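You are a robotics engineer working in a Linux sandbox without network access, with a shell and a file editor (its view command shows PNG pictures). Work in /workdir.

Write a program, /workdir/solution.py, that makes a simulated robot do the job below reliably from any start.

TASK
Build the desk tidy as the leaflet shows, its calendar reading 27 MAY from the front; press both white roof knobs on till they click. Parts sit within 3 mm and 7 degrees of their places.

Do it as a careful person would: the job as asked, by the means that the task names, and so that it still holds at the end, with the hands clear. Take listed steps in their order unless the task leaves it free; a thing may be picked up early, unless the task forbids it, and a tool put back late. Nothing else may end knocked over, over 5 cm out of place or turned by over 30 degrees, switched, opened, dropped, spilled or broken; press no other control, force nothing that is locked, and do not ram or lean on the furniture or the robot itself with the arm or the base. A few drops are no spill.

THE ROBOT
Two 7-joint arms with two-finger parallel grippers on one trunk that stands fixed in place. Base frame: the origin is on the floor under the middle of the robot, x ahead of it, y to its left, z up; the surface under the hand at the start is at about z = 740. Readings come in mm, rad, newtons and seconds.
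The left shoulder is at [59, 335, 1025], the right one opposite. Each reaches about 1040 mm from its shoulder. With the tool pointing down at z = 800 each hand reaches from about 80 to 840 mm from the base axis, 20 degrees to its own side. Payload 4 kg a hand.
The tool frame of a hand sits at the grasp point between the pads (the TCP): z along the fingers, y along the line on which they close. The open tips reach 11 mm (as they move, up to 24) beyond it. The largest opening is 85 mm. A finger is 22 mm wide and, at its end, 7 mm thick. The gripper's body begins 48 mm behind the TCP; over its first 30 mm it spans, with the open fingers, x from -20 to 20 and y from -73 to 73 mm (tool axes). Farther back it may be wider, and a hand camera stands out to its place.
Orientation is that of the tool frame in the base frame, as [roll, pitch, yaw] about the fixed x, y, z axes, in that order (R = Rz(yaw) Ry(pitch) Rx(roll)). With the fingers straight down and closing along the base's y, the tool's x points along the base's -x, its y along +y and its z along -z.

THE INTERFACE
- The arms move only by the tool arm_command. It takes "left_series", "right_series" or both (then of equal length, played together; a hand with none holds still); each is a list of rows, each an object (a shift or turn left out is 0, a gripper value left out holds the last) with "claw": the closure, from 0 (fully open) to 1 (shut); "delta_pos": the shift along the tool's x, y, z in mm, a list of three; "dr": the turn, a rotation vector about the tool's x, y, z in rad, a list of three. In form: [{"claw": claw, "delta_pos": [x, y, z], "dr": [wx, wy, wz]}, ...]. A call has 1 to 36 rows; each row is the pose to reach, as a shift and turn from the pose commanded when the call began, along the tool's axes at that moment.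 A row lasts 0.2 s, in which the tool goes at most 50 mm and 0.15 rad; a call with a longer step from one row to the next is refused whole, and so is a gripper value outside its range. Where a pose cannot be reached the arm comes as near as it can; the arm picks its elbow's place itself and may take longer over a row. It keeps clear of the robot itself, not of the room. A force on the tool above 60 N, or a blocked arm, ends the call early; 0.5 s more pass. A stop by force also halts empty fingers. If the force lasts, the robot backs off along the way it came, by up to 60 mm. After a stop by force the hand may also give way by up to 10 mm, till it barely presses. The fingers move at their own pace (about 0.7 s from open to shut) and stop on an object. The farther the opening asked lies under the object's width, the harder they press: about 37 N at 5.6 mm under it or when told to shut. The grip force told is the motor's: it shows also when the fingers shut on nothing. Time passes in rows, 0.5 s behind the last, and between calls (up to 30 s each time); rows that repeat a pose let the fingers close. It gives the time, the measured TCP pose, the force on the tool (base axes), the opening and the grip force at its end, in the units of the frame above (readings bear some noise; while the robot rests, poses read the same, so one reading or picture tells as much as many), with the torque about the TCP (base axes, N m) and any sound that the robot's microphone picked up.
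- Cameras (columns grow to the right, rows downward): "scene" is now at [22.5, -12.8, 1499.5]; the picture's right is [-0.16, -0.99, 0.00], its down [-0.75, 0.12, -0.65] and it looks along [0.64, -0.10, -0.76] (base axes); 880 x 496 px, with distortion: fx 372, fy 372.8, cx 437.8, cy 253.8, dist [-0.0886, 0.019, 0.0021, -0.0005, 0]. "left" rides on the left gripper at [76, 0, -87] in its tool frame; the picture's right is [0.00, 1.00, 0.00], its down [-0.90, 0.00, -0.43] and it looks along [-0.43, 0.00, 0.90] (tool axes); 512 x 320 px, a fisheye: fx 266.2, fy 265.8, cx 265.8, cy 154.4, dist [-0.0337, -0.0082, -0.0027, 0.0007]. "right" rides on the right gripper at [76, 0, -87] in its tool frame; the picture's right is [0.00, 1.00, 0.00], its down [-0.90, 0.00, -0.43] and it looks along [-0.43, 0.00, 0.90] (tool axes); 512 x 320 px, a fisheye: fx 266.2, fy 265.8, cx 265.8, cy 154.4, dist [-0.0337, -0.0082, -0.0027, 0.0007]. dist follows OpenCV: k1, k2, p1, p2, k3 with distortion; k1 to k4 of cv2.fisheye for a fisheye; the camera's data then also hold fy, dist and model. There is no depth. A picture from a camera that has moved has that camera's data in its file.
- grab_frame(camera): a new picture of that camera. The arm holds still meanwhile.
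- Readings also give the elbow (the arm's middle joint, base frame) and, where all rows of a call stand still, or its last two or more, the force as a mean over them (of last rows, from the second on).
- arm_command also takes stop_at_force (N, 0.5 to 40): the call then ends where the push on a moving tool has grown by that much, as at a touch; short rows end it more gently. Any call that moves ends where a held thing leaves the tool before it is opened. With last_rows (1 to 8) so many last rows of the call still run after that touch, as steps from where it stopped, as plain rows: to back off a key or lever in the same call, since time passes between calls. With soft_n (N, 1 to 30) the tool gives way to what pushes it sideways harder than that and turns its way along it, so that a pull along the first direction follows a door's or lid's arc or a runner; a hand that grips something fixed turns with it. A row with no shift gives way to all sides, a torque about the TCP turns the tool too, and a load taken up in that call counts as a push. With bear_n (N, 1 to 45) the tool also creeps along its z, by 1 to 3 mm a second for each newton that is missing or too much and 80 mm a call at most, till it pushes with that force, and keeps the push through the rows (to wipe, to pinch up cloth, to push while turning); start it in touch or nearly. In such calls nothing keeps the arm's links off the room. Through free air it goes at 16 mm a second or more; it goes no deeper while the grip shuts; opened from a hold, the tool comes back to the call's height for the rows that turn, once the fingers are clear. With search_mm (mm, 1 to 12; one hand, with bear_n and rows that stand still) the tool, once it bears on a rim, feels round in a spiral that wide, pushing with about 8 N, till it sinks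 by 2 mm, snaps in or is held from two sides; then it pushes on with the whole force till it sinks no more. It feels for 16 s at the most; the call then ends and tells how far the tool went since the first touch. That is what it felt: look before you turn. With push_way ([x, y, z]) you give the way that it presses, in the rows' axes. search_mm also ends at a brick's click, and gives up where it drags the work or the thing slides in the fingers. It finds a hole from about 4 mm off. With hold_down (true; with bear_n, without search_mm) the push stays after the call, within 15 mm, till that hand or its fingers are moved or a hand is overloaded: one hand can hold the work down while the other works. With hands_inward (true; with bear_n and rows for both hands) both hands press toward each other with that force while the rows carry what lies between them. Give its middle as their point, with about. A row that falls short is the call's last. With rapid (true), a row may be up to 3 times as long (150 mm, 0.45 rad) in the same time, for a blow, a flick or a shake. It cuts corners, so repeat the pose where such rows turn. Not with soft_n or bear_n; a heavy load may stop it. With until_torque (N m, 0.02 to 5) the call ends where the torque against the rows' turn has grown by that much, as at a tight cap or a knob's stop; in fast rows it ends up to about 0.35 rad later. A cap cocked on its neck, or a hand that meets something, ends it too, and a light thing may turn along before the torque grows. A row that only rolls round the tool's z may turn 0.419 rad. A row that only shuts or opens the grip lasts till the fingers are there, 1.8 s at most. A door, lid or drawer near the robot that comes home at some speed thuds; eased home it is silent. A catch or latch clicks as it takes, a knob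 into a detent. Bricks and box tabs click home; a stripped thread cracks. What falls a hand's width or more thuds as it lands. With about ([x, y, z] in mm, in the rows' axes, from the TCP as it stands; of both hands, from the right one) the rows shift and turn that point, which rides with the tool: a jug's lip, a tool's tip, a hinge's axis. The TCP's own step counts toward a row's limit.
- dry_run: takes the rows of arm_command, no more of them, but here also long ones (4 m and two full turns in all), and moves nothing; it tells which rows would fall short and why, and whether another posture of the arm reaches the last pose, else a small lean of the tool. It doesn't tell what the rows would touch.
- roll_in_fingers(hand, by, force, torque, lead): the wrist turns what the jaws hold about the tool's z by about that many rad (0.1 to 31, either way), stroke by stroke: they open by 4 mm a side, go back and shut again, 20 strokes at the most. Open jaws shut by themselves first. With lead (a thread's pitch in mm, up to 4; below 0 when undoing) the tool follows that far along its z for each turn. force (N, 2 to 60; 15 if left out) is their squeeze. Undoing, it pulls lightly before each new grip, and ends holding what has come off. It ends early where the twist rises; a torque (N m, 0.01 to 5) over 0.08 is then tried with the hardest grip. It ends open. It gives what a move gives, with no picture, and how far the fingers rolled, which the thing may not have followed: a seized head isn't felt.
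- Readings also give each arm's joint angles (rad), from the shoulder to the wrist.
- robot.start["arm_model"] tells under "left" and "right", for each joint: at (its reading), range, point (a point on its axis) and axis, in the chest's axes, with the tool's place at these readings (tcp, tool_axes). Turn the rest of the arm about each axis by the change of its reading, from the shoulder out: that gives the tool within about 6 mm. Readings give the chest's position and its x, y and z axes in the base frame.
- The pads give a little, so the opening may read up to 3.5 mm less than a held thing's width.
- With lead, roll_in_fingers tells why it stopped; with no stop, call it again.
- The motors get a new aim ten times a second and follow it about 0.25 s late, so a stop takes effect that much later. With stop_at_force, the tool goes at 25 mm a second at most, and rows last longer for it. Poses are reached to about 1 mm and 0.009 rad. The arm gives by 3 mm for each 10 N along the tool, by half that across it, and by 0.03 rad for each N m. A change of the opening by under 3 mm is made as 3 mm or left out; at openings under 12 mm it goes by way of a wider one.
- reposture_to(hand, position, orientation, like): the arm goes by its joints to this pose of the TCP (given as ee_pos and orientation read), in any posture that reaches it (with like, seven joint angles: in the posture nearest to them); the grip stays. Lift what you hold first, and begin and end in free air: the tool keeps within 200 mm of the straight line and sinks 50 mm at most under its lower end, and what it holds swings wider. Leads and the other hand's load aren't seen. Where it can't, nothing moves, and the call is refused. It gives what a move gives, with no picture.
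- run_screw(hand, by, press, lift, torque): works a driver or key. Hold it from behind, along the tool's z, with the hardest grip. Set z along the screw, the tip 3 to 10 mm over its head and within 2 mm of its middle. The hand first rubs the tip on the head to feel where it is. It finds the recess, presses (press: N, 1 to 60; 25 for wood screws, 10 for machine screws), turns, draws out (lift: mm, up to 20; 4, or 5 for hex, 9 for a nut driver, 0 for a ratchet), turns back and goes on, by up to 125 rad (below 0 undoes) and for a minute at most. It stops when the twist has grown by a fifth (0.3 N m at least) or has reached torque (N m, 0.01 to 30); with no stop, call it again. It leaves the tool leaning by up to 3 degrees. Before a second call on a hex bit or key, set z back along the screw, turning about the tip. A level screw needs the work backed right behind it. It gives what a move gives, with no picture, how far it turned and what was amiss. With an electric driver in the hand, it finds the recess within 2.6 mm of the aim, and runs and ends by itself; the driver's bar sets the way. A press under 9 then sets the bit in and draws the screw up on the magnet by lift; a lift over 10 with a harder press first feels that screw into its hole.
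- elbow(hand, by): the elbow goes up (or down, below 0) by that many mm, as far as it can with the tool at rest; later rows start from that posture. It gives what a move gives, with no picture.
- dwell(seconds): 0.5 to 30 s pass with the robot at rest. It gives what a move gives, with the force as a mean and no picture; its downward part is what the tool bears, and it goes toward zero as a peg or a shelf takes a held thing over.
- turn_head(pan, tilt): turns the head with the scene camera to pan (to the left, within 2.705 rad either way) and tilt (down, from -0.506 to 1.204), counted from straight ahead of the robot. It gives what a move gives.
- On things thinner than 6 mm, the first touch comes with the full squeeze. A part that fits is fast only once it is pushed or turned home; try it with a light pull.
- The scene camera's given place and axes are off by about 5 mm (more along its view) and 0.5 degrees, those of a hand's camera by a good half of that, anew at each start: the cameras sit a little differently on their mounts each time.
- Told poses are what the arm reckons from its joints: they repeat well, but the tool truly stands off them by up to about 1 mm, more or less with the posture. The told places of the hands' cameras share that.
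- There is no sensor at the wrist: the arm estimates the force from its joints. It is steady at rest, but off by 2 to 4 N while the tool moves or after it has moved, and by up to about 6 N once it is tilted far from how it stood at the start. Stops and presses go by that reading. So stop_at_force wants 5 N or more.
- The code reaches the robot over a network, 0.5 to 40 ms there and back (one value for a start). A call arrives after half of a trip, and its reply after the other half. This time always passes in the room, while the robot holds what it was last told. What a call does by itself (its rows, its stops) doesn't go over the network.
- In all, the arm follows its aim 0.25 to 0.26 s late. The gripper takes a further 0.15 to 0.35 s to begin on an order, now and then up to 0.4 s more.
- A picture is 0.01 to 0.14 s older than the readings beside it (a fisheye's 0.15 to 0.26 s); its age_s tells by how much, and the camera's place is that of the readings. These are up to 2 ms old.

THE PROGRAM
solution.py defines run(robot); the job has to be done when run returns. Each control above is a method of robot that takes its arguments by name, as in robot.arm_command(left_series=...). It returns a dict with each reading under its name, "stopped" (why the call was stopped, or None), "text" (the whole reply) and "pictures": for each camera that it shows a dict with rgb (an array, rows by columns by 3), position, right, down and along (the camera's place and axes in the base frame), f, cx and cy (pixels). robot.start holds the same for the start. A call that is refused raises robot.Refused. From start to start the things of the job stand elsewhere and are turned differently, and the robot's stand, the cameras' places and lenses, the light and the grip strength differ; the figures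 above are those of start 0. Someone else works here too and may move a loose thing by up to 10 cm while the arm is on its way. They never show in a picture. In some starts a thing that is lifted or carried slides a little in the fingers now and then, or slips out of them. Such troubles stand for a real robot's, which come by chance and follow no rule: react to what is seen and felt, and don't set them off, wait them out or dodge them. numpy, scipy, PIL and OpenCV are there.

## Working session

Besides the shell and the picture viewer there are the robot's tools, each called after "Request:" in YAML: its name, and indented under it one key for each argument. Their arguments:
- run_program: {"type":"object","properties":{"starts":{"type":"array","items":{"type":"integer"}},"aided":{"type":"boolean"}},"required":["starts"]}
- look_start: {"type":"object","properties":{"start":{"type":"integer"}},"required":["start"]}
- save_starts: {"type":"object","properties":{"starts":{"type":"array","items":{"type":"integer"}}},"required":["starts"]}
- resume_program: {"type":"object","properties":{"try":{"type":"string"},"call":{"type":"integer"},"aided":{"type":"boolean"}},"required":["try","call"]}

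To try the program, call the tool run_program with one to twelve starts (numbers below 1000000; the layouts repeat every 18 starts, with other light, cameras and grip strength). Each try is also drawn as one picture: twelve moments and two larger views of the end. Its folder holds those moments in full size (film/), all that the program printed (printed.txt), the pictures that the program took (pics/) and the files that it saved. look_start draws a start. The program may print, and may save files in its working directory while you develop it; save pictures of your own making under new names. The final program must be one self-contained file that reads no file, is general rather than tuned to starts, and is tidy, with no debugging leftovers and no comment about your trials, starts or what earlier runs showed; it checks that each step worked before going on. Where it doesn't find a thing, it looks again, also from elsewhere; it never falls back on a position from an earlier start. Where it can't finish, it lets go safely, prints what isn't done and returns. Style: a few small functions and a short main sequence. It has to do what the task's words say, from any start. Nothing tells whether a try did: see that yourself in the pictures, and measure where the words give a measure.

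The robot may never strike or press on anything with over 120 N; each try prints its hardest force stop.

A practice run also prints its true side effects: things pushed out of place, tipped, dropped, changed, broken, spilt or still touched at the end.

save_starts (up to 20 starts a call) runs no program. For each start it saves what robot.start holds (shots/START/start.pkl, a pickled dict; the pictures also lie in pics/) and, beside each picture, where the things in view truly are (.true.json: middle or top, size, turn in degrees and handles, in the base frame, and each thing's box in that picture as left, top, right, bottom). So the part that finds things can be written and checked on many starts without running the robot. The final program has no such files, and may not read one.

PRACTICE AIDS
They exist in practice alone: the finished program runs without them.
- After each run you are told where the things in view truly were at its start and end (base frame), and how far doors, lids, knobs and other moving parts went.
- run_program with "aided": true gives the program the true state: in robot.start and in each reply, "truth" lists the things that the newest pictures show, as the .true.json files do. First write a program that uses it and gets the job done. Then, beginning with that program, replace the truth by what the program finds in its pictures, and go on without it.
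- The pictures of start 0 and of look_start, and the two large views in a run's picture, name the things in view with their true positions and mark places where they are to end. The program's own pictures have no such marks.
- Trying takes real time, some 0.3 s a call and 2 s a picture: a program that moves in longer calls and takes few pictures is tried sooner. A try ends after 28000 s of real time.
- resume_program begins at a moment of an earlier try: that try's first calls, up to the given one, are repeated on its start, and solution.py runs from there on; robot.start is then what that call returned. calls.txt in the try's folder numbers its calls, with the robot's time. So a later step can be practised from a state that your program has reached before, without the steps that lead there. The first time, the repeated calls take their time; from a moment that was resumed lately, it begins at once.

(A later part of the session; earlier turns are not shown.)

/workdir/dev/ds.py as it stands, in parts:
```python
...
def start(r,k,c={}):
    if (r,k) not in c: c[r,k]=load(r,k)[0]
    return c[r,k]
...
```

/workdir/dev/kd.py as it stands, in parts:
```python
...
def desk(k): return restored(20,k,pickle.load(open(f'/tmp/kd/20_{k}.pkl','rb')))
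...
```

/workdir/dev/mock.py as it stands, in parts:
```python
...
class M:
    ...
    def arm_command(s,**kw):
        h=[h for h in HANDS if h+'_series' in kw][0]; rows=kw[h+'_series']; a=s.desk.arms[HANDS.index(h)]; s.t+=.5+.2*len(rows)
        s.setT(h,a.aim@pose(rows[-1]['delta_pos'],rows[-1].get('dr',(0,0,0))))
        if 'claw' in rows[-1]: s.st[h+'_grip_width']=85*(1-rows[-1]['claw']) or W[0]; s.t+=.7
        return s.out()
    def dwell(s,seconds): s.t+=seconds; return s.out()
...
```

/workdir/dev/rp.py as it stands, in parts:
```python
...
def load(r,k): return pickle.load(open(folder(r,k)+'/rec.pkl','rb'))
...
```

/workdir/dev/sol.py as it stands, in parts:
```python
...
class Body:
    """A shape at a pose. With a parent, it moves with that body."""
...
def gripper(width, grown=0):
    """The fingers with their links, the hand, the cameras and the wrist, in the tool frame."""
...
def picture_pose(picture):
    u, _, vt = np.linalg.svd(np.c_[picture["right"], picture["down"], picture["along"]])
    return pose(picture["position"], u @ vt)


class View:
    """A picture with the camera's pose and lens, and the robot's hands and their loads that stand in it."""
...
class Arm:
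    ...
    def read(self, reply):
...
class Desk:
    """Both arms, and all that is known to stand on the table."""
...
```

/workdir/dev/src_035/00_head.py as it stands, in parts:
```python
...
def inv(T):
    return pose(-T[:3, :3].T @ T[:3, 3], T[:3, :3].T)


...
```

View /tmp/a.png

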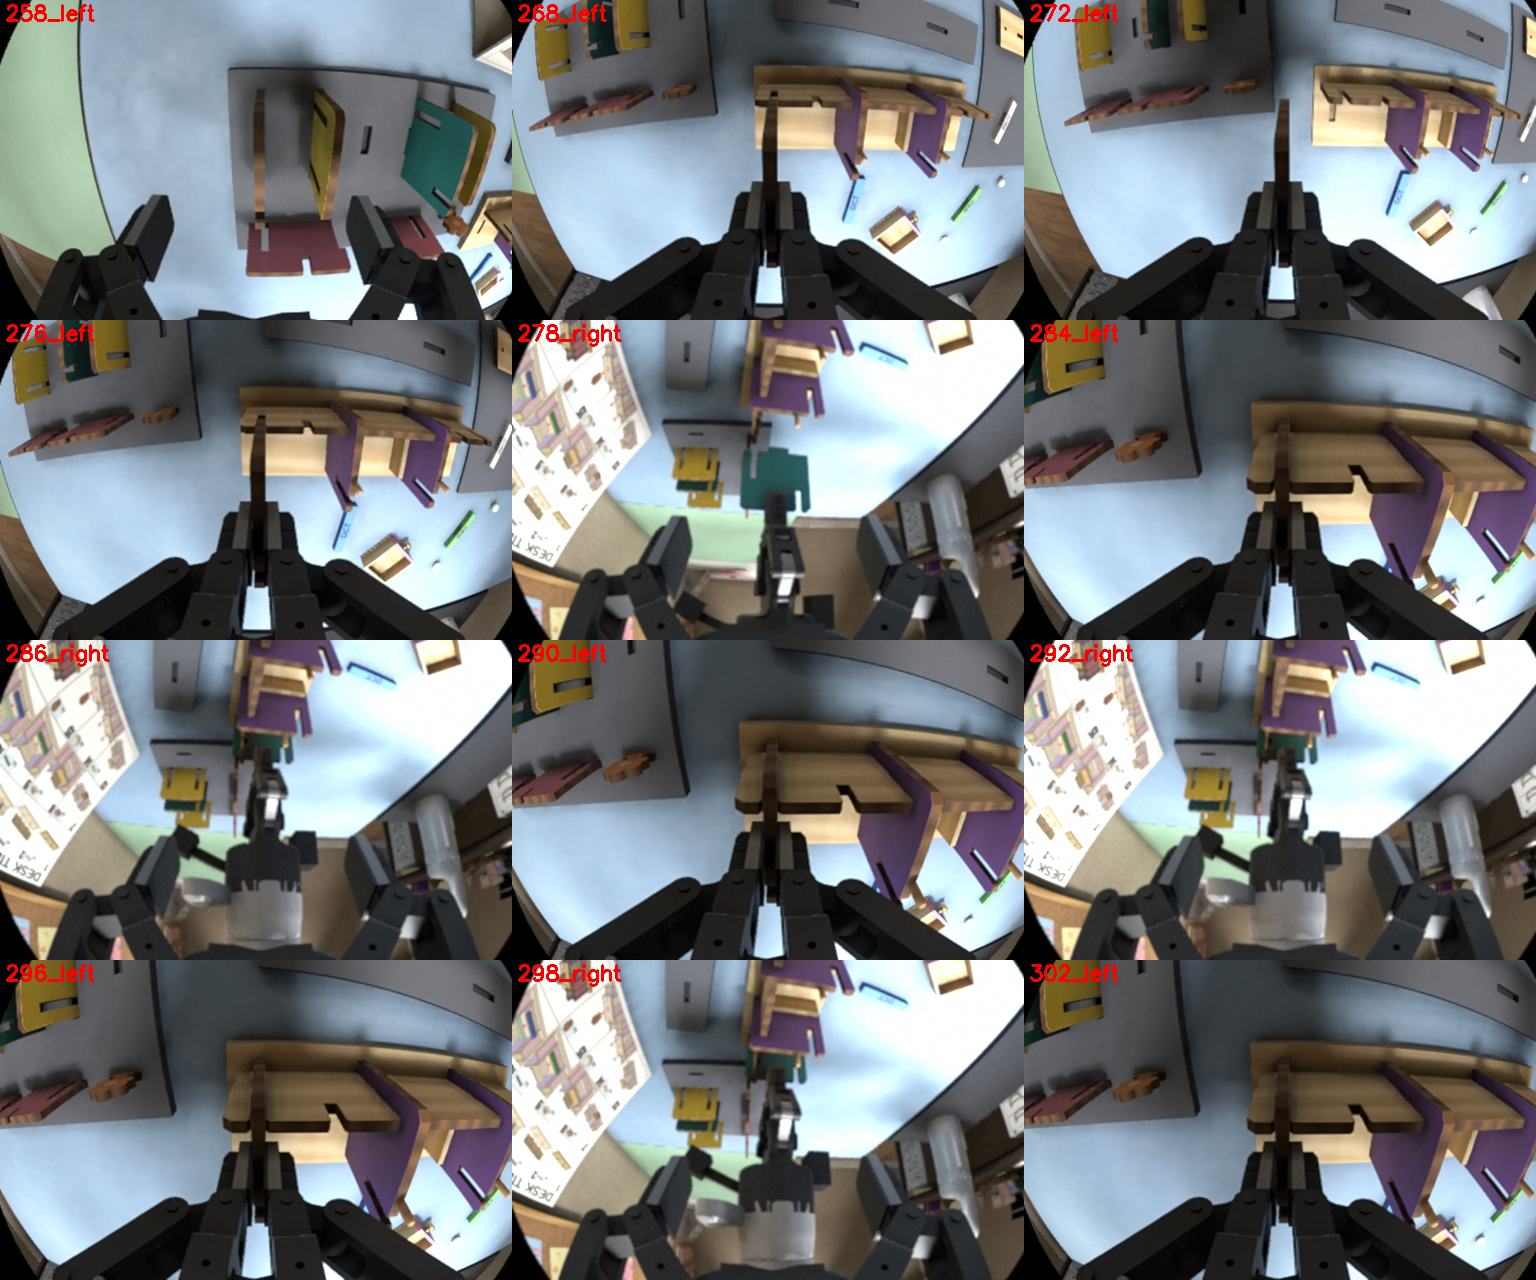

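```bash
cd /workdir/runs/035_start621; python - <<'E'
import json,glob,numpy as np
np.set_printoptions(precision=2,suppress=True)
for f in sorted(glob.glob('pics/*_left.json')):
    n=int(f.split('/')[1].split('_')[0])
    if 255<=n<=362:
        j=json.load(open(f))
        R=np.c_[j['right'],j['down'],j['along']]
        # tool axes
        M=np.c_[[0,1,0],[-.9,0,-.43],[-.43,0,.9]]; 
        T=R@np.linalg.inv(M)
        p=np.array(j['position'])-T@[76,0,-87]
        print(n,p,T[:,1],T[:,2])
E
cat pics/284_left.json; ls /workdir/runs | tail -30; ls /workdir/runs/035_start621/film
```

```text
255 [611.76 486.13 874.3 ] [ 0.98 -0.18  0.  ] [-0.07 -0.38 -0.93]
258 [656.36 438.36 859.79] [ 0.07 -1.    0.  ] [ 0. -0. -1.]
268 [551.04 122.2  934.92] [ 0. -1. -0.] [ 0.01  0.   -1.  ]
272 [551.01 172.42 944.74] [ 0. -1. -0.] [ 0.01  0.   -1.  ]
276 [551.85 121.81 916.31] [ 0. -1. -0.] [-0.  0. -1.]
284 [552.11 122.   830.96] [ 0. -1. -0.] [ 0.  0. -1.]
290 [552.06 122.09 831.1 ] [ 0. -1. -0.] [-0.  0. -1.]
296 [551.19 121.43 831.2 ] [ 0. -1.  0.] [-0. -0. -1.]
302 [551.32 121.37 831.22] [ 0.   -1.    0.01] [-0.   -0.01 -1.  ]
308 [550.41 121.34 831.05] [ 0.   -1.    0.01] [-0.   -0.01 -1.  ]
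315 [548.6  120.87 830.87] [ 0.01 -1.    0.  ] [-0. -0. -1.]
321 [547.82 120.55 831.27] [ 0.01 -1.    0.  ] [-0.01 -0.   -1.  ]
327 [547.7  120.1  830.97] [ 0.02 -1.    0.  ] [-0. -0. -1.]
333 [546.77 121.12 831.1 ] [ 0.02 -1.    0.01] [ 0.01 -0.01 -1.  ]
339 [545.52 121.95 831.01] [ 0.03 -1.    0.01] [-0.   -0.01 -1.  ]
346 [544.43 121.49 831.8 ] [ 0.03 -1.    0.01] [-0.05 -0.02 -1.  ]
352 [542.21 121.33 831.47] [ 0.02 -1.    0.02] [-0.06 -0.02 -1.  ]
359 [540.22 122.06 909.13] [ 0.03 -1.    0.02] [-0.03 -0.02 -1.  ]
362 [540.05 172.19 919.4 ] [ 0.03 -1.    0.02] [-0.03 -0.02 -1.  ]
{"position": [628.3, 122.0, 918.2], "right": [0.0022, -1.0, -0.002], "down": [-0.9024, -0.0028, 0.431], "along": [-0.431, 0.0008, -0.9024], "f": 266.2, "cx": 265.8, "cy": 154.4, "fy": 265.8, "dist": [-0.0337, -0.0082, -0.0027, 0.0007], "model": "fisheye", "age_s": 0.195}031_start519
031_start520
031_start521
031_start522
032_start515
032_start519
032_start600
032_start601
032_start602
032_start603
032_start604
032_start605
032_start606
032_start607
032_start608
032_start609
033_start515
034_start601
035_start610
035_start611
035_start612
035_start613
035_start614
035_start615
035_start616
035_start617
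035_start618
035_start619
035_start620
035_start621
00_0s.png
01_55s.png
02_106s.png
03_156s.png
04_225s.png
05_312s.png
06_482s.png
07_598s.png
08_703s.png
09_796s.png
10_913s.png
11_1045s.png
```

```bash
cd /workdir/runs/035_start621; rm -f /tmp/a.png; python - <<'E'
import cv2,numpy as np
ims=[]
for n,box in (('278_right',(190,0,350,220)),('286_right',(190,0,350,220)),('317_right',(190,0,350,220)),('354_right',(190,0,350,220))):
    im=cv2.imread(f'pics/{n}.png')[box[1]:box[3],box[0]:box[2]]
    ims.append(cv2.resize(im,None,fx=2.5,fy=2.5,interpolation=cv2.INTER_CUBIC))
top=np.hstack(ims)
ims=[]
for n in ('284_left','352_left'):
    im=cv2.imread(f'pics/{n}.png')[40:260,170:490]
    im=(255*(im/255.)**0.6).astype(np.uint8)
    ims.append(cv2.resize(im,None,fx=2.5,fy=2.5,interpolation=cv2.INTER_CUBIC))
cv2.imwrite('/tmp/a.png',np.vstack([top,np.hstack(ims)]))
E
```

```text
(no output)
```

View /tmp/a.png

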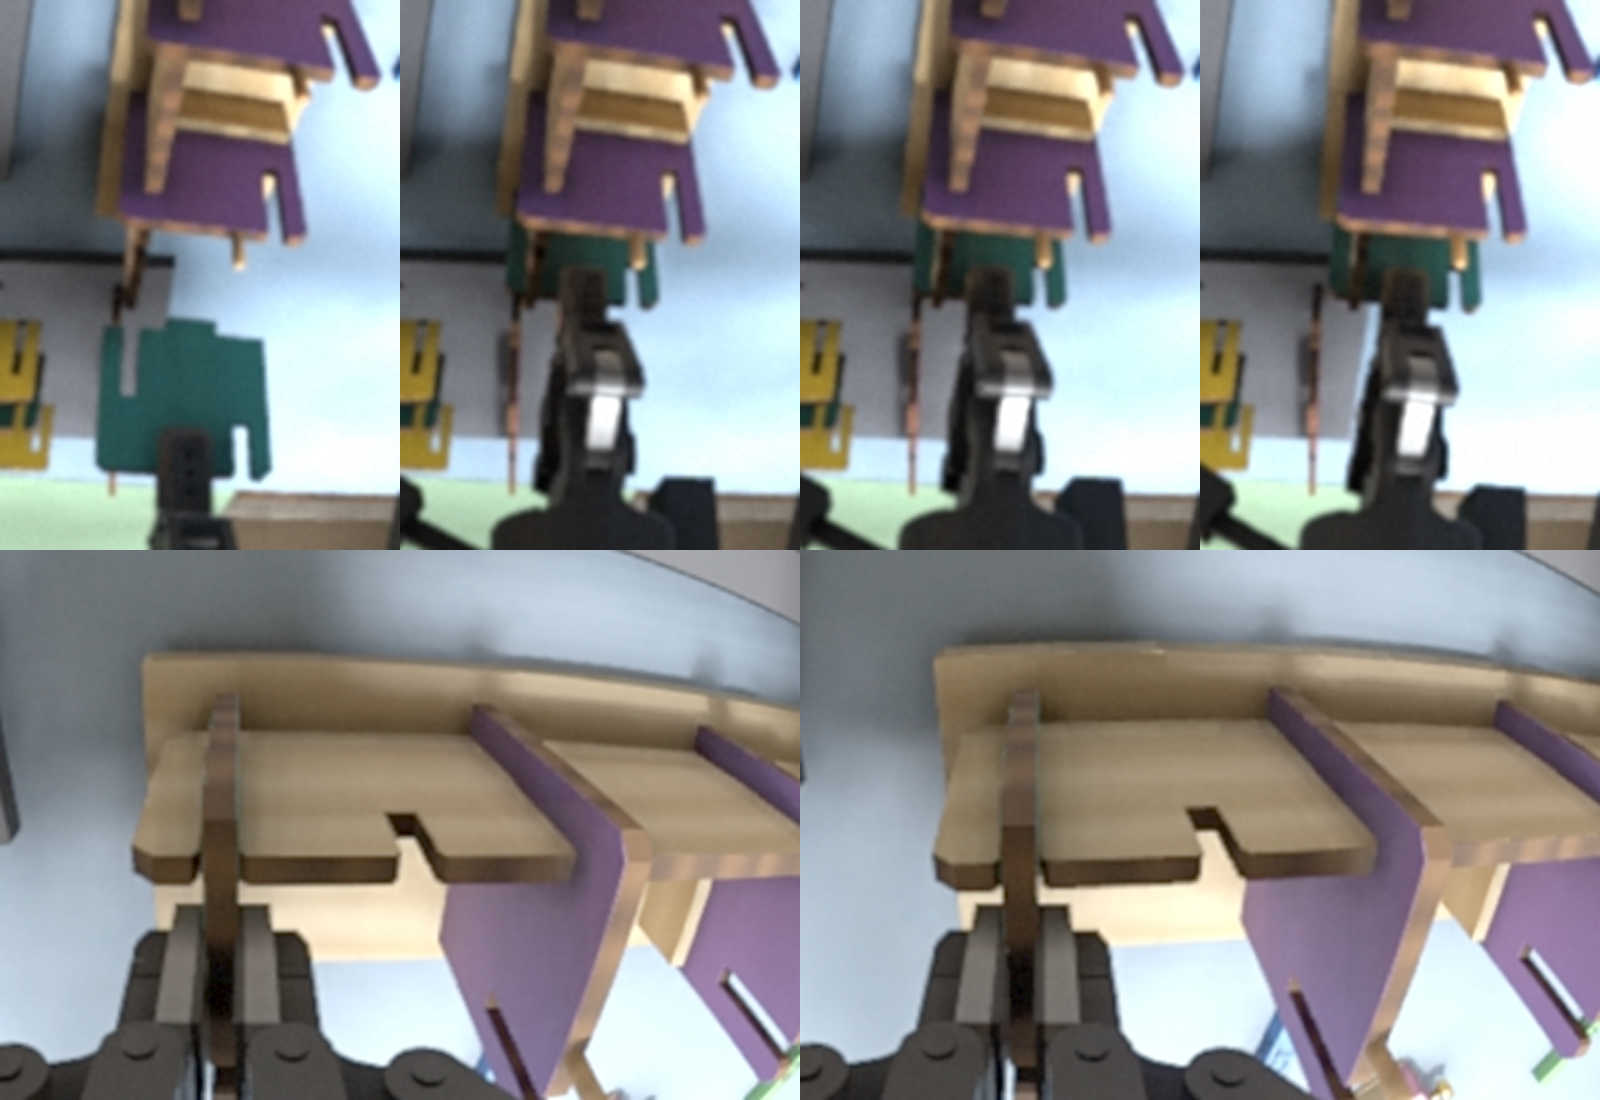

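```bash
cd /workdir/dev; cat src/40_desk.py; cat resume.py; cat tail.py; cat build.sh
```

```text
# ---------------------------------------------------------------- the desk: what is where, and moving about

STILL = [0.01] * 3 + [1e-4] * 3
LEVEL = [4, 4, 0.01, 1e-4, 1e-4, 0.04]
MOUNT = [3, 3, 5, 0.0015, 0.0015, 0.0015]


class Desk:
    """Both arms, and all that is known to stand on the table."""

    def __init__(self, robot):
        self.robot, self.head, self.head_turn = robot, Camera(), np.eye(3)
        self.arms = [Arm(robot, name) for name in HANDS]
        self.table, self.leaflet, self.mat, self.rack, self.stand, self.base = (
            Body(shape) for shape in (TABLE, LEAFLET, MAT, RACK, STAND, BASE))
        self.walls = Body(WALLS, np.eye(4), self.table)
        self.parts = {part.name: part for part in kit()}

    def other(self, arm):
        return self.arms[arm is self.arms[0]]

    @property
    def clicks(self):
        return sum(arm.clicks for arm in self.arms)

    def tidy(self):
        return [self.base, *(part for part in self.parts.values() if part.placed)]

    def things(self, *without):
        """What stands on the table, as far as it has been found."""
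        every = [self.leaflet, self.mat, self.rack, self.stand, self.base, *self.parts.values()]
        without = [*without, *(arm.held for arm in self.arms)]
        return [body for body in every if body.local is not None and body not in without]

    def goal(self, part):
        under = self.parts.get(part.on)
        return (under.T @ inv(under.place) if under else self.base.T) @ part.place

    def floor(self, point):
        """The height of the table, or of the mat on it, under a point."""
        on_mat = self.mat.local is not None and MAT.holds(put(inv(self.mat.T), point) * [1, 1, 0] + Z)
        return TABLE_TOP + MAT.hi[2] * on_mat

    def room(self, bodies, *without, enough=25.0):
        """The least distance from the bodies to anything in the room."""
        fixed = [self.table, self.walls] if self.table.local is not None else []
        return min(body.clearance(self.things(*without) + fixed, enough) for body in bodies)

    def free_space(self, *without):
        """A function that tells how far points on the table are from its edge and from the things on it."""
        cell, corner = 3, self.table.T[:2, 3] - 900
        free = np.zeros((600, 600), np.uint8)
        for body in [self.table, *self.things(*without)]:
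            outline = (put(body.T, body.shape.corners)[:, :2] - corner) / cell
            cv2.fillConvexPoly(free, cv2.convexHull(outline.round().astype(np.int32)), int(body is self.table))
        gaps = cell * cv2.distanceTransform(free, cv2.DIST_L2, 5).T
        return lambda points: gaps[tuple(np.moveaxis((points[..., :2] - corner) / cell + 0.5, -1, 0).astype(int))]

    def headroom(self, shape, T, *without, gap=15.0):
        """How far a shape at T has to rise till it can be carried off."""
        for rise in range(150, -1, -3):
            if self.room([Body(shape, raised(T, rise))], *without, enough=gap) < gap:
                return rise + 3
        return 0

    def lift(self, part):
        """How far a part is to be lifted to be over its neighbours."""
        near = [body for body in self.things(part, self.leaflet) if part.clearance([body], 45) < 45]
        top = max([TABLE_TOP, *(put(body.T, body.shape.corners)[:, 2].max() for body in near)])
        return max(top - put(part.T, part.shape.corners)[:, 2].min() + 15, 35)

    def arm_room(self, arm, q, width=None, enough=25.0):
        """The least room that an arm has at joint angles q; it keeps a wider berth of the other arm."""
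        if np.isnan(q).any():
            return -np.inf
        limbs, others = arm.limbs(q, width), self.other(arm).limbs(self.other(arm).q)
        enough = min(limb.clearance(others, 1.6 * enough) for limb in limbs) / 1.6
        return self.room(limbs, enough=enough)

    def crowds(self, arm, T):
        """Whether an arm with its tool at T comes near the other one at its rest."""
        other = self.other(arm)
        others = other.limbs(other.posture(other.rest))[:3]
        return min(limb.clearance(others, 40) for limb in arm.limbs(np.nan_to_num(arm.posture(T)))) < 40

    def judge_route(self, arm, route):
        """How much more room than it should a route by the joints leaves, and whether it is safe at all.

        The arm may come close to things only over the two ends of the route.
        """
        joints = np.array([arm.q, *map(arm.posture, route)])
        if np.isnan(joints).any():
            return -np.inf, False
        counts = (np.abs(np.diff(joints, axis=0)) @ [25, 25, 10, 20, 12, 12, 6]).astype(int) + 3
        steps = np.vstack([np.linspace(a, b, count) for a, b, count in zip(joints, joints[1:], counts)])
        rooms = np.array([self.arm_room(arm, q) for q in steps])
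        places = np.array([arm.chain(q)[2][:2, 3] for q in steps])
        ramps = [rooms[end] + np.linalg.norm(places - places[end], axis=1) / 5 for end in (0, -1)]
        wanted = np.minimum(np.min(ramps, 0), 22) - 4
        return (rooms - wanted).min(), (rooms >= np.minimum(wanted, 3)).all()

    def route(self, arm, T):
        """The poses by which a hand gets to T over whatever is in the way, if it can."""
        def drawn_back(U, inward, outward, back):
            shift = unit((arm.shoulder - U[:3, 3]) * [1, 1, 0]) * inward + Y * arm.side * outward
            return pose(shift) @ U @ pose(-Z * back)

        found, detours = [], ((0, 0, 0), (0, 0, 110), (90, 0, 0), (0, 130, 0), (0, 130, 60))
        for detour, height in itertools.product(detours, (0, 860, 910, 960, 1010, 1070)):
            ends = [U if U is arm.rest else drawn_back(U, *detour) for U in (arm.aim, T)]
            route = [arm.lifted(U, max(height, U[2, 3])) for U in ends if any(detour) or U[2, 3] < height] + [T]
            spare, safe = self.judge_route(arm, route)
            if safe:
                found.append((spare, route))
            if spare >= 0:
                break
        NOTE("travel", arm.name, spare, [(round(float(s), 1), len(r)) for s, r in found])
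        return max(found, key=lambda f: f[0], default=(0, []))[1]

    def travel(self, arm, T, width=None):
        """Takes the hand through free air to T. An idle other arm makes way first or, if hemmed in, afterwards."""
        if T is not arm.rest:
            self.make_way(arm)
        if width is not None and abs(arm.width - width) > 3:
            arm.grip(width)
        route = self.route(arm, T)
        if not route:
            if arm.aim[2, 3] < 880:
                arm.move(raised(arm.aim, 25), step=5, stop_at_force=15)
            raise Mishap(f"the {arm.name} arm has no free way")
        for U in route:
            arm.jump(U)
        if T is not arm.rest:
            self.make_way(arm)

    def reaches(self, arm, T):
        """Tries to take the open hand to a viewpoint; tells whether it got there."""
        try:
            self.travel(arm, T, OPEN)
        except Mishap:
            NOTE("viewpoint", arm.name, arm.stop)
            return False
        return True

    def park(self, arm):
        if arm.aim is not arm.rest:
            self.travel(arm, arm.rest)
            arm.aim = arm.rest

    def make_way(self, arm):
        """Parks the other arm, if it is idle and can get away."""
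        if not self.other(arm).held:
            with suppress(Mishap):
                self.park(self.other(arm))

    def viewpoints(self, arm, body, distance, variety=1.0, keep_off=()):
        """Tool poses from which the hand's camera sees a body well, each as unlike those before it as is handy."""
        self.make_way(arm)
        other = self.other(arm)
        ranges, bearings, slants, rolls = (1, 1.15, 1.3, 1.5), range(0, 360, 20), (15, 33, 48, 62), range(0, 360, 30)
        choices = np.array(list(itertools.product(ranges, rolls, slants, bearings)))
        eyes = np.tile(np.eye(4), (len(choices), 1, 1))
        eyes[:, :3, :3] = Rotation.from_euler("ZYZ", choices[:, [3, 2, 1]] - [0, 180, 0], degrees=True).as_matrix()
        eyes[:, :3, 3] = body.middle - eyes[:, :3, 2] * distance * choices[:, :1]
        shown = np.resize(body.exposure(eyes[:72, :3, 3], [*self.things(body), other.bodies(other.T)[0]]), len(eyes))
        tools = eyes @ inv(arm.mount)
        joints = arm.posture(tools)
        costs = (0.5 * arm.strain(tools) + 0.3 * arm.detour(tools) + 2 * (1 + tools[:, 2, 2])
                 + 4 * choices[:, 0] + abs(choices[:, 2] - 33) / 40 + 8 * (1 - np.minimum(shown, 0.8)) ** 2)
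        costs[~(joints[:, 5] > 0.35) | (tools[:, 2, 2] > -0.5) | (shown < 0.1)] = np.inf
        novelty = np.full(len(tools), 1.7)
        while costs.min() < np.inf:
            i = np.argmin(costs - variety * novelty)
            T, costs[i] = tools[i], np.inf
            if arm.bodies(T, OPEN)[0].clearance(keep_off, 35) >= 35 and self.arm_room(arm, joints[i], OPEN, 28) >= 28:
                yield T
                novelty = np.minimum(novelty, Rotation.from_matrix(T[:3, :3].T @ tools[:, :3, :3]).magnitude())

    def stereo(self, arm, baseline=50):
        """Two pictures: one from here and one from a step aside."""
        views = [self.look(arm)]
        steps = [pose(put(spin(Z, a * DEG), X * baseline) + 10 * Z) @ arm.aim for a in range(0, 360, 45)]
        across = [abs((T[:3, 3] - arm.aim[:3, 3]) @ arm.aim[:3, 1]) / baseline for T in steps]
        costs = [arm.strain(T) - self.arm_room(arm, arm.posture(T)) / 2 - 3 * a for T, a in zip(steps, across)]
        if min(costs) < 0:
            arm.move(steps[np.argmin(costs)])
            views.append(self.look(arm))
        return views

    def look(self, arm):
        """A picture from a hand's camera."""
        arm.read(self.robot.dwell(seconds=0.5))
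        self.other(arm).read(arm.reply)
        for each in self.arms:
            each.check_hold()
        picture = self.robot.grab_frame(camera=arm.name)["pictures"][arm.name]
        hands = [Body(gripper(round(a.width), 1), a.T) for a in self.arms]
        loads = [Body(a.held.shape, a.held.T) for a in self.arms if a.held]
        return View(picture, arm.T @ arm.mount, arm.camera, hands, loads)


# resume.py run start "part name" [experiment file]: builds ../solution.py to go on from that part
import sys,pickle,base64,subprocess
from rp import folder,load
r,k,name=int(sys.argv[1]),int(sys.argv[2]),sys.argv[3]
states,old=pickle.load(open(folder(r,k)+'/states.pkl','rb')); n,state=states[name]
start=old[1] if old else load(r,k)[0]
start={a:b for a,b in start.items() if a not in('truth',)}; start['pictures']={c:{a:b for a,b in p.items() if a!='rgb'} for c,p in start['pictures'].items()}
subprocess.run(['./build.sh','tail.py'])
with open('../solution.py','a') as f:
    f.write('\nimport base64\nRESUME = pickle.loads(base64.b64decode(%r))\n'%base64.b64encode(pickle.dumps((state,start))))
    for x in sys.argv[4:]: f.write(open(x).read())
print('call',n, 'refused before:',sum(isinstance(c[2],str) for c in load(r,k)[1][:n]))


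import pickle, time, traceback
np.set_printoptions(precision=2, suppress=True, linewidth=220)
_L = {}


def _fmt(w):
    return "%.2f" % w if isinstance(w, (float, np.floating)) else "(%s)" % ",".join(map(_fmt, w)) if isinstance(w, tuple) else str(w)


def NOTE(*words):
    if words[0] == "travel" and words[2] >= 0:
        return
    if words[0] == "CRASH":
        words = (*words, traceback.format_exc())
    print("%d@%.0f" % (len(_L["rec"]), _L.get("t", 0)), *map(_fmt, words), file=_L["f"], flush=True)


class _Rec:
    def __init__(self, robot):
        self.r, self.start, self.Refused = robot, robot.start, robot.Refused

    def __getattr__(self, name):
        def call(**kw):
            try:
                out = getattr(self.r, name)(**kw)
            except self.Refused as e:
                _L["rec"].append((name, kw, str(e)))
                NOTE("REFUSED", name, e)
                raise
            _L["t"] = out.get("time_s", _L.get("t", 0))
            if _L["t"] > CAP:
                raise TimeoutError("dev cap")
            keep = dict(out)
            keep["pictures"] = {k: dict(p, rgb=cv2.imencode(".png", p["rgb"])[1].tobytes()) for k, p in out.get("pictures", {}).items()}
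            _L["rec"].append((name, kw, keep))
            extra = [k for k in out if "sound" in k or "heard" in k]
            if extra:
                NOTE("SOUND", [out[k] for k in extra])
            if out.get("stopped") and "stop_at_force" not in kw:
                NOTE("STOPPED", name, out["stopped"])
            return out
        return call


_run, _install = run, install


def install(desk, part):
    NOTE("=====", part.name)
    _L["states"][part.name] = len(_L["rec"]), _state(desk)
    _install(desk, part)
    if part.name == STOP_AFTER:
        raise Trouble("dev stop")


CAP = 2600
STOP_AFTER = None
RESUME = None
_NAMES = "table leaflet mat rack stand base".split()


def _state(desk):
    return copy.deepcopy(dict(
        bodies={n: getattr(desk, n).local for n in _NAMES},
        parts={n: (None if p.local is None else p.T, p.seat, p.home, None) for n, p in desk.parts.items()},
        cams=[(c.local, c.grey, c.bright) for c in [desk.head, *(a.camera for a in desk.arms)]],
        arms=[(None if a.aim is a.rest else a.aim, a.mount) for a in desk.arms]))


def _restore(robot, state, start):
    now, robot.start = robot.dwell(seconds=0.5), start
    desk = Desk(robot)
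    for n, T in state["bodies"].items():
        getattr(desk, n).local = T
    for n, (T, placed, home, origin) in state["parts"].items():
        p = desk.parts[n]
        placed = p.place if placed is True else None if placed is False else placed
        p.seat, p.home, p.parent = placed, home, None if placed is None else desk.base
        if T is not None:
            p.T = T
    for c, s in zip([desk.head, *(a.camera for a in desk.arms)], state["cams"]):
        c.local, c.grey, c.bright = s
    for a, (aim, mount) in zip(desk.arms, state["arms"]):
        a.read(now)
        a.aim, a.mount = a.rest if aim is None else aim, mount
    return desk


def experiment(desk):
    build(desk)


def run(robot):
    _L.update(f=open("log.txt", "w"), rec=[], states={})
    t0 = time.time()
    try:
        if RESUME:
            try:
                experiment(_restore(_Rec(robot), *RESUME))
            except Trouble as why:
                NOTE("TROUBLE", why)
        else:
            _run(_Rec(robot))
    except Exception:
        NOTE("CRASH", traceback.format_exc())
        print(traceback.format_exc()[-300:])
    finally:
        NOTE("END real", time.time() - t0)
        pickle.dump((robot.start, _L["rec"]), open("rec.pkl", "wb"))
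        pickle.dump((_L["states"], RESUME), open("states.pkl", "wb"))
#!/bin/bash
# usage: build.sh [extra dev file]
cd /workdir/dev; cat src/*.py > sol.py; cat sol.py ${1:-tail.py} > ../solution.py
```

Request:
save_starts:
  starts: [610,621]

```text
shots/610: start.pkl, pics/000_scene.true.json, pics/000_right.true.json, pics/000_left.true.json
shots/621: start.pkl, pics/000_scene.true.json, pics/000_right.true.json, pics/000_left.true.json
```

```bash
cd /workdir; cp solution.py dev/solution_035.py; cat > solution.py <<'E'
import numpy as np
from scipy.spatial.transform import Rotation as R
def show(o,tag):
    print(tag,o['left_ee_pos'],np.round(o['left_orientation'],3),o['left_contact_force'],o['left_wrist_torque'],o['left_grip_width'],o.get('stopped'))
def truth(robot,cam):
    o=robot.grab_frame(camera=cam)
    for t in o.get('truth',[]) if isinstance(o.get('truth'),list) else [o.get('truth')]:
        s=str(t)
        if any(w in s for w in ('base','wall','tall','side')): print('   ',s[:330])
def run(robot):
    o=robot.dwell(seconds=0.5); show(o,'start')
    truth(robot,'left')
    o=robot.arm_command(left_series=[{'delta_pos':[0,0,-2.5]}]*3); show(o,'up')
    truth(robot,'left')
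    o=robot.arm_command(left_series=[{'delta_pos':[0,0,1.5*k]} for k in range(1,12)],stop_at_force=20); show(o,'down20')
    truth(robot,'left')
    o=robot.arm_command(left_series=[{'delta_pos':[0,0,0],'claw':0.75}]*5); show(o,'open')
    truth(robot,'left')
E
cat > dev/t70.py <<'E'
import sys,json,pickle,glob,cv2,numpy as np
exec(open('/workdir/dev/sol.py').read())
np.set_printoptions(precision=2, suppress=True, linewidth=200)
def NOTE(*w): print('  ',*w)
class Rb: pass
def pic(d,n):
    j=json.load(open(f'{d}/{n}.json')); j={k:np.array(v) if isinstance(v,list) else v for k,v in j.items()}
    j['rgb']=cv2.imread(f'{d}/{n}.png')[...,::-1].copy(); return j
def desk_of(k):
    rb=Rb(); rb.start=pickle.load(open(f'/workdir/shots/{k}/start.pkl','rb')); return Desk(rb)
def hand_view(desk,d,n):
    arm=desk.arms['right' in n]; p=pic(d,n); told=picture_pose(p)
    return View(p,told,arm.camera,[Body(gripper(85,1),told@inv(arm.mount))])
E
cat dev/src/*.py > dev/sol.py; ls runs/035_start610/pics | grep png | head -30 | tr '\n' ' '; grep -n "def overview" -A12 dev/src/50_find.py; cat shots/610/pics/000_scene.true.json | head -c 900
```

```text
000_left.png 000_right.png 000_scene.png 006_scene.png 010_left.png 014_left.png 018_left.png 022_left.png 025_left.png 031_right.png 035_right.png 039_right.png 043_right.png 047_right.png 051_scene.png 055_left.png 058_left.png 062_left.png 065_left.png 069_left.png 074_right.png 078_right.png 081_right.png 085_right.png 088_right.png 092_scene.png 096_left.png 099_left.png 103_left.png 106_left.png 28:def overview(desk, pan=-0.05):
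29-    """A picture of the whole table from the head, with the arms out of the way."""
30-    desk.make_way(desk.arms[0])
31-    for arm in desk.arms:
32-        desk.park(arm)
33-    desk.robot.turn_head(pan=pan, tilt=0.9)
34-    picture = desk.robot.grab_frame(camera="scene")["pictures"]["scene"]
35-    desk.head_turn = picture_pose(picture)[:3, :3]
36-    return View(picture, picture_pose(picture), desk.head, [arm.bodies(arm.T)[0] for arm in desk.arms])
37-
38-
39-def find_leaflet(desk, view):
40-    """Finds the leaflet that leans at the back, in a copy of the view that is rid of the fine print."""
{"time_s": 0.0, "things": [{"name": "desk tidy base", "centre": [452.0, 224.0, 746.0], "size": [260.0, 92.0, 13.0], "yaw": 59.0, "tilt": 0, "foot_top_z": [740.0, 753.0], "box": [301, 251, 403, 327]}, {"name": "tidy back wall", "centre": [792.0, 81.0, 783.0], "size": [247.0, 6.0, 78.0], "yaw": -86.0, "tilt": 0, "foot_top_z": [744.0, 822.0], "box": [370, 172, 453, 194]}, {"name": "tall inner wall", "centre": [735.0, 416.0, 798.0], "size": [12.0, 76.0, 108.0], "yaw": -76.0, "tilt": 0, "foot_top_z": [744.0, 852.0], "box": [291, 177, 305, 211]}, {"name": "tall inner wall", "centre": [766.0, 293.0, 798.0], "size": [12.0, 76.0, 108.0], "yaw": -76.0, "tilt": 0, "foot_top_z": [744.0, 852.0], "box": [337, 169, 348, 206]}, {"name": "end wall", "centre": [712.0, 504.0, 783.0], "size": [6.0, 76.0, 78.0], "yaw": -76.0, "tilt": 0, "foot_top_z": [744.0, 822.0], "box": [262, 185, 276, 216]}, {"name": "en
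```

Request:
resume_program:
  try: "035_start621"
  call: 245
  aided: true

```text
start 621: the program ran to its end; ended at 440 s after 8 calls; force stops 0; side effects: none; picture: runs/037_start621/film.png
truly, at the start (base frame, mm): desk tidy base middle [551.0, 13.0, 746.0], turned -90.0 degrees; tidy back wall middle [662.0, -5.0, 783.0], turned -96.0 degrees; tall inner wall middle [661.0, 347.0, 798.0], turned -86.0 degrees; tall inner wall middle [669.0, 221.0, 798.0], turned -86.0 degrees; end wall middle [655.0, 438.0, 783.0], turned -86.0 degrees; end wall middle [663.0, 306.0, 783.0], turned -86.0 degrees; front panel middle [565.0, 401.0, 779.0], turned 94.0 degrees; front panel middle [572.0, 301.0, 779.0], turned -86.0 degrees; pen divider middle [666.0, 262.0, 779.0], turned -86.0 degrees; pen divider middle [658.0, 394.0, 779.0], turned -86.0 degrees; little drawer middle [373.0, -62.0, 752.0], turned 46.0 degrees; calendar shelf middle [845.0, -239.0, 757.0], turned -82.0 degrees; green month bar middle [404.0, -191.0, 746.0], turned 153.0 degrees; blue month bar middle [429.0, 19.0, 746.0], turned -7.0 degrees; white month bar middle [553.0, -216.0, 752.0], turned 156.0 degrees; pink date cube middle [684.0, -477.0, 758.0], turned -95.0 degrees
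truly, at the end (base frame, mm): desk tidy base middle [550.0, 13.0, 746.0], turned -90.0 degrees; tidy back wall middle [574.0, 13.0, 784.0], turned -90.0 degrees; tall inner wall middle [549.0, 50.0, 799.0], turned -90.0 degrees; tall inner wall middle [549.0, -25.0, 799.0], turned -90.0 degrees; end wall middle [550.0, 121.0, 784.0], turned -90.0 degrees; end wall middle [664.0, 301.0, 784.0], turned -86.0 degrees; front panel middle [565.0, 401.0, 779.0], turned 94.0 degrees; front panel middle [572.0, 301.0, 779.0], turned -86.0 degrees; pen divider middle [666.0, 262.0, 779.0], turned -86.0 degrees; pen divider middle [658.0, 394.0, 779.0], turned -86.0 degrees; little drawer middle [373.0, -62.0, 752.0], turned 46.0 degrees; calendar shelf middle [845.0, -239.0, 757.0], turned -82.0 degrees; green month bar middle [404.0, -191.0, 746.0], turned 153.0 degrees; blue month bar middle [429.0, 19.0, 746.0], turned -7.0 degrees; white month bar middle [553.0, -216.0, 752.0], turned 156.0 degrees; pink date cube middle [684.0, -477.0, 758.0], turned -95.0 degrees
: [549.0, 50.0, 799.0], 'size': [12.0, 76.0, 108.0], 'yaw': -90.0, 'tilt': 0, 'foot_top_z': [745.0, 853.0]}
    {'name': 'tall inner wall', 'centre': [549.0, -25.0, 799.0], 'size': [12.0, 76.0, 108.0], 'yaw': -90.0, 'tilt': 0, 'foot_top_z': [745.0, 853.0]}
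    {'name': 'end wall', 'centre': [550.0, 121.0, 784.0], 'size': [6.0, 76.0, 78.0], 'yaw': -90.0, 'tilt': 0, 'foot_top_z': [745.0, 823.0]}
    {'name': 'end wall', 'centre': [664.0, 301.0, 784.0], 'size': [6.0, 76.0, 78.0], 'yaw': -86.0, 'tilt': 9, 'foot_top_z': [745.0, 823.0]}
down20 [552.0, 121.1, 826.5] [ 3.141e+00 -7.000e-03  2.000e-03] [-7.5, 4.1, 23.3] [-0.11, -0.29, 0.22] 6.0 None
    {'name': 'desk tidy base', 'centre': [550.0, 13.0, 746.0], 'size': [260.0, 92.0, 13.0], 'yaw': -90.0, 'tilt': 0, 'foot_top_z': [740.0, 753.0]}
    {'name': 'tidy back wall', 'centre': [574.0, 12.0, 784.0], 'size': [247.0, 6.0, 78.0], 'yaw': -90.0, 'tilt': 0, 'foot_top_z': [745.0, 823.0]}
    {'name': 'tall inner wall', 'centre': [549.0, 50.0, 799.0], 'size': [12.0, 76.0, 108.0], 'yaw': -90.0, 'tilt': 0, 'foot_top_z': [745.0, 853.0]}
    {'name': 'tall inner wall', 'centre': [549.0, -25.0, 799.0], 'size': [12.0, 76.0, 108.0], 'yaw': -90.0, 'tilt': 1, 'foot_top_z': [745.0, 853.0]}
    {'name': 'end wall', 'centre': [550.0, 121.0, 784.0], 'size': [6.0, 76.0, 78.0], 'yaw': -90.0, 'tilt': 0, 'foot_top_z': [745.0, 823.0]}
    {'name': 'end wall', 'centre': [664.0, 301.0, 784.0], 'size': [6.0, 76.0, 78.0], 'yaw': -86.0, 'tilt': 9, 'foot_top_z': [745.0, 823.0]}
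open [552.4, 121.3, 826.7] [ 3.141e+00 -7.000e-03  2.000e-03] [-3.3, 1.1, -0.6] [-0.15, -0.36, 0.09] 20.8 None
    {'name': 'desk tidy base', 'centre': [550.0, 13.0, 746.0], 'size': [260.0, 92.0, 13.0], 'yaw': -90.0, 'tilt': 0, 'foot_top_z': [740.0, 753.0]}
    {'name': 'tidy back wall', 'centre': [574.0, 13.0, 784.0], 'size': [247.0, 6.0, 78.0], 'yaw': -90.0, 'tilt': 0, 'foot_top_z': [745.0, 823.0]}
    {'name': 'tall inner wall', 'centre': [549.0, 50.0, 799.0], 'size': [12.0, 76.0, 108.0], 'yaw': -90.0, 'tilt': 0, 'foot_top_z': [745.0, 853.0]}
    {'name': 'tall inner wall', 'centre': [549.0, -25.0, 799.0], 'size': [12.0, 76.0, 108.0], 'yaw': -90.0, 'tilt': 0, 'foot_top_z': [745.0, 853.0]}
    {'name': 'end wall', 'centre': [550.0, 121.0, 784.0], 'size': [6.0, 76.0, 78.0], 'yaw': -90.0, 'tilt': 0, 'foot_top_z': [745.0, 823.0]}
    {'name': 'end wall', 'centre': [664.0, 301.0, 784.0], 'size': [6.0, 76.0, 78.0], 'yaw': -86.0, 'tilt': 9, 'foot_top_z': [745.0, 823.0]}
```

```bash
cd /workdir; cp dev/solution_035.py solution.py; grep -v "divider\|panel\|664.0" runs/037_start621/printed.txt | cut -c1-200
```

```text
start [550.5, 121.3, 832.6] [3.142e+00 2.000e-03 2.000e-03] [-5.3, 1.4, 10.7] [0.05, -0.12, 0.28] 6.0 None
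    {'name': 'desk tidy base', 'centre': [550.0, 13.0, 746.0], 'size': [260.0, 92.0, 13.0], 'yaw': -90.0, 'tilt': 0, 'foot_top_z': [740.0, 753.0]}
    {'name': 'tidy back wall', 'centre': [574.0, 13.0, 784.0], 'size': [247.0, 6.0, 78.0], 'yaw': -90.0, 'tilt': 0, 'foot_top_z': [745.0, 823.0]}
    {'name': 'tall inner wall', 'centre': [549.0, 50.0, 799.0], 'size': [12.0, 76.0, 108.0], 'yaw': -90.0, 'tilt': 0, 'foot_top_z': [745.0, 853.0]}
    {'name': 'tall inner wall', 'centre': [549.0, -25.0, 799.0], 'size': [12.0, 76.0, 108.0], 'yaw': -90.0, 'tilt': 0, 'foot_top_z': [745.0, 853.0]}
    {'name': 'end wall', 'centre': [550.0, 121.0, 784.0], 'size': [6.0, 76.0, 78.0], 'yaw': -90.0, 'tilt': 0, 'foot_top_z': [745.0, 823.0]}
up [550.5, 121.3, 832.6] [3.142e+00 2.000e-03 2.000e-03] [-3.9, 0.9, 5.5] [0.02, -0.17, 0.27] 6.0 None
    {'name': 'desk tidy base', 'centre': [550.0, 13.0, 746.0], 'size': [260.0, 92.0, 13.0], 'yaw': -90.0, 'tilt': 0, 'foot_top_z': [740.0, 753.0]}
    {'name': 'tidy back wall', 'centre': [574.0, 13.0, 784.0], 'size': [247.0, 6.0, 78.0], 'yaw': -90.0, 'tilt': 0, 'foot_top_z': [745.0, 823.0]}
    {'name': 'tall inner wall', 'centre': [549.0, 50.0, 799.0], 'size': [12.0, 76.0, 108.0], 'yaw': -90.0, 'tilt': 0, 'foot_top_z': [745.0, 853.0]}
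    {'name': 'tall inner wall', 'centre': [549.0, -25.0, 799.0], 'size': [12.0, 76.0, 108.0], 'yaw': -90.0, 'tilt': 0, 'foot_top_z': [745.0, 853.0]}
    {'name': 'end wall', 'centre': [550.0, 121.0, 784.0], 'size': [6.0, 76.0, 78.0], 'yaw': -90.0, 'tilt': 0, 'foot_top_z': [745.0, 823.0]}
down20 [552.0, 121.1, 826.5] [ 3.141e+00 -7.000e-03  2.000e-03] [-7.5, 4.1, 23.3] [-0.11, -0.29, 0.22] 6.0 None
    {'name': 'desk tidy base', 'centre': [550.0, 13.0, 746.0], 'size': [260.0, 92.0, 13.0], 'yaw': -90.0, 'tilt': 0, 'foot_top_z': [740.0, 753.0]}
    {'name': 'tidy back wall', 'centre': [574.0, 12.0, 784.0], 'size': [247.0, 6.0, 78.0], 'yaw': -90.0, 'tilt': 0, 'foot_top_z': [745.0, 823.0]}
    {'name': 'tall inner wall', 'centre': [549.0, 50.0, 799.0], 'size': [12.0, 76.0, 108.0], 'yaw': -90.0, 'tilt': 0, 'foot_top_z': [745.0, 853.0]}
    {'name': 'tall inner wall', 'centre': [549.0, -25.0, 799.0], 'size': [12.0, 76.0, 108.0], 'yaw': -90.0, 'tilt': 1, 'foot_top_z': [745.0, 853.0]}
    {'name': 'end wall', 'centre': [550.0, 121.0, 784.0], 'size': [6.0, 76.0, 78.0], 'yaw': -90.0, 'tilt': 0, 'foot_top_z': [745.0, 823.0]}
open [552.4, 121.3, 826.7] [ 3.141e+00 -7.000e-03  2.000e-03] [-3.3, 1.1, -0.6] [-0.15, -0.36, 0.09] 20.8 None
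    {'name': 'desk tidy base', 'centre': [550.0, 13.0, 746.0], 'size': [260.0, 92.0, 13.0], 'yaw': -90.0, 'tilt': 0, 'foot_top_z': [740.0, 753.0]}
    {'name': 'tidy back wall', 'centre': [574.0, 13.0, 784.0], 'size': [247.0, 6.0, 78.0], 'yaw': -90.0, 'tilt': 0, 'foot_top_z': [745.0, 823.0]}
    {'name': 'tall inner wall', 'centre': [549.0, 50.0, 799.0], 'size': [12.0, 76.0, 108.0], 'yaw': -90.0, 'tilt': 0, 'foot_top_z': [745.0, 853.0]}
    {'name': 'tall inner wall', 'centre': [549.0, -25.0, 799.0], 'size': [12.0, 76.0, 108.0], 'yaw': -90.0, 'tilt': 0, 'foot_top_z': [745.0, 853.0]}
    {'name': 'end wall', 'centre': [550.0, 121.0, 784.0], 'size': [6.0, 76.0, 78.0], 'yaw': -90.0, 'tilt': 0, 'foot_top_z': [745.0, 823.0]}
```

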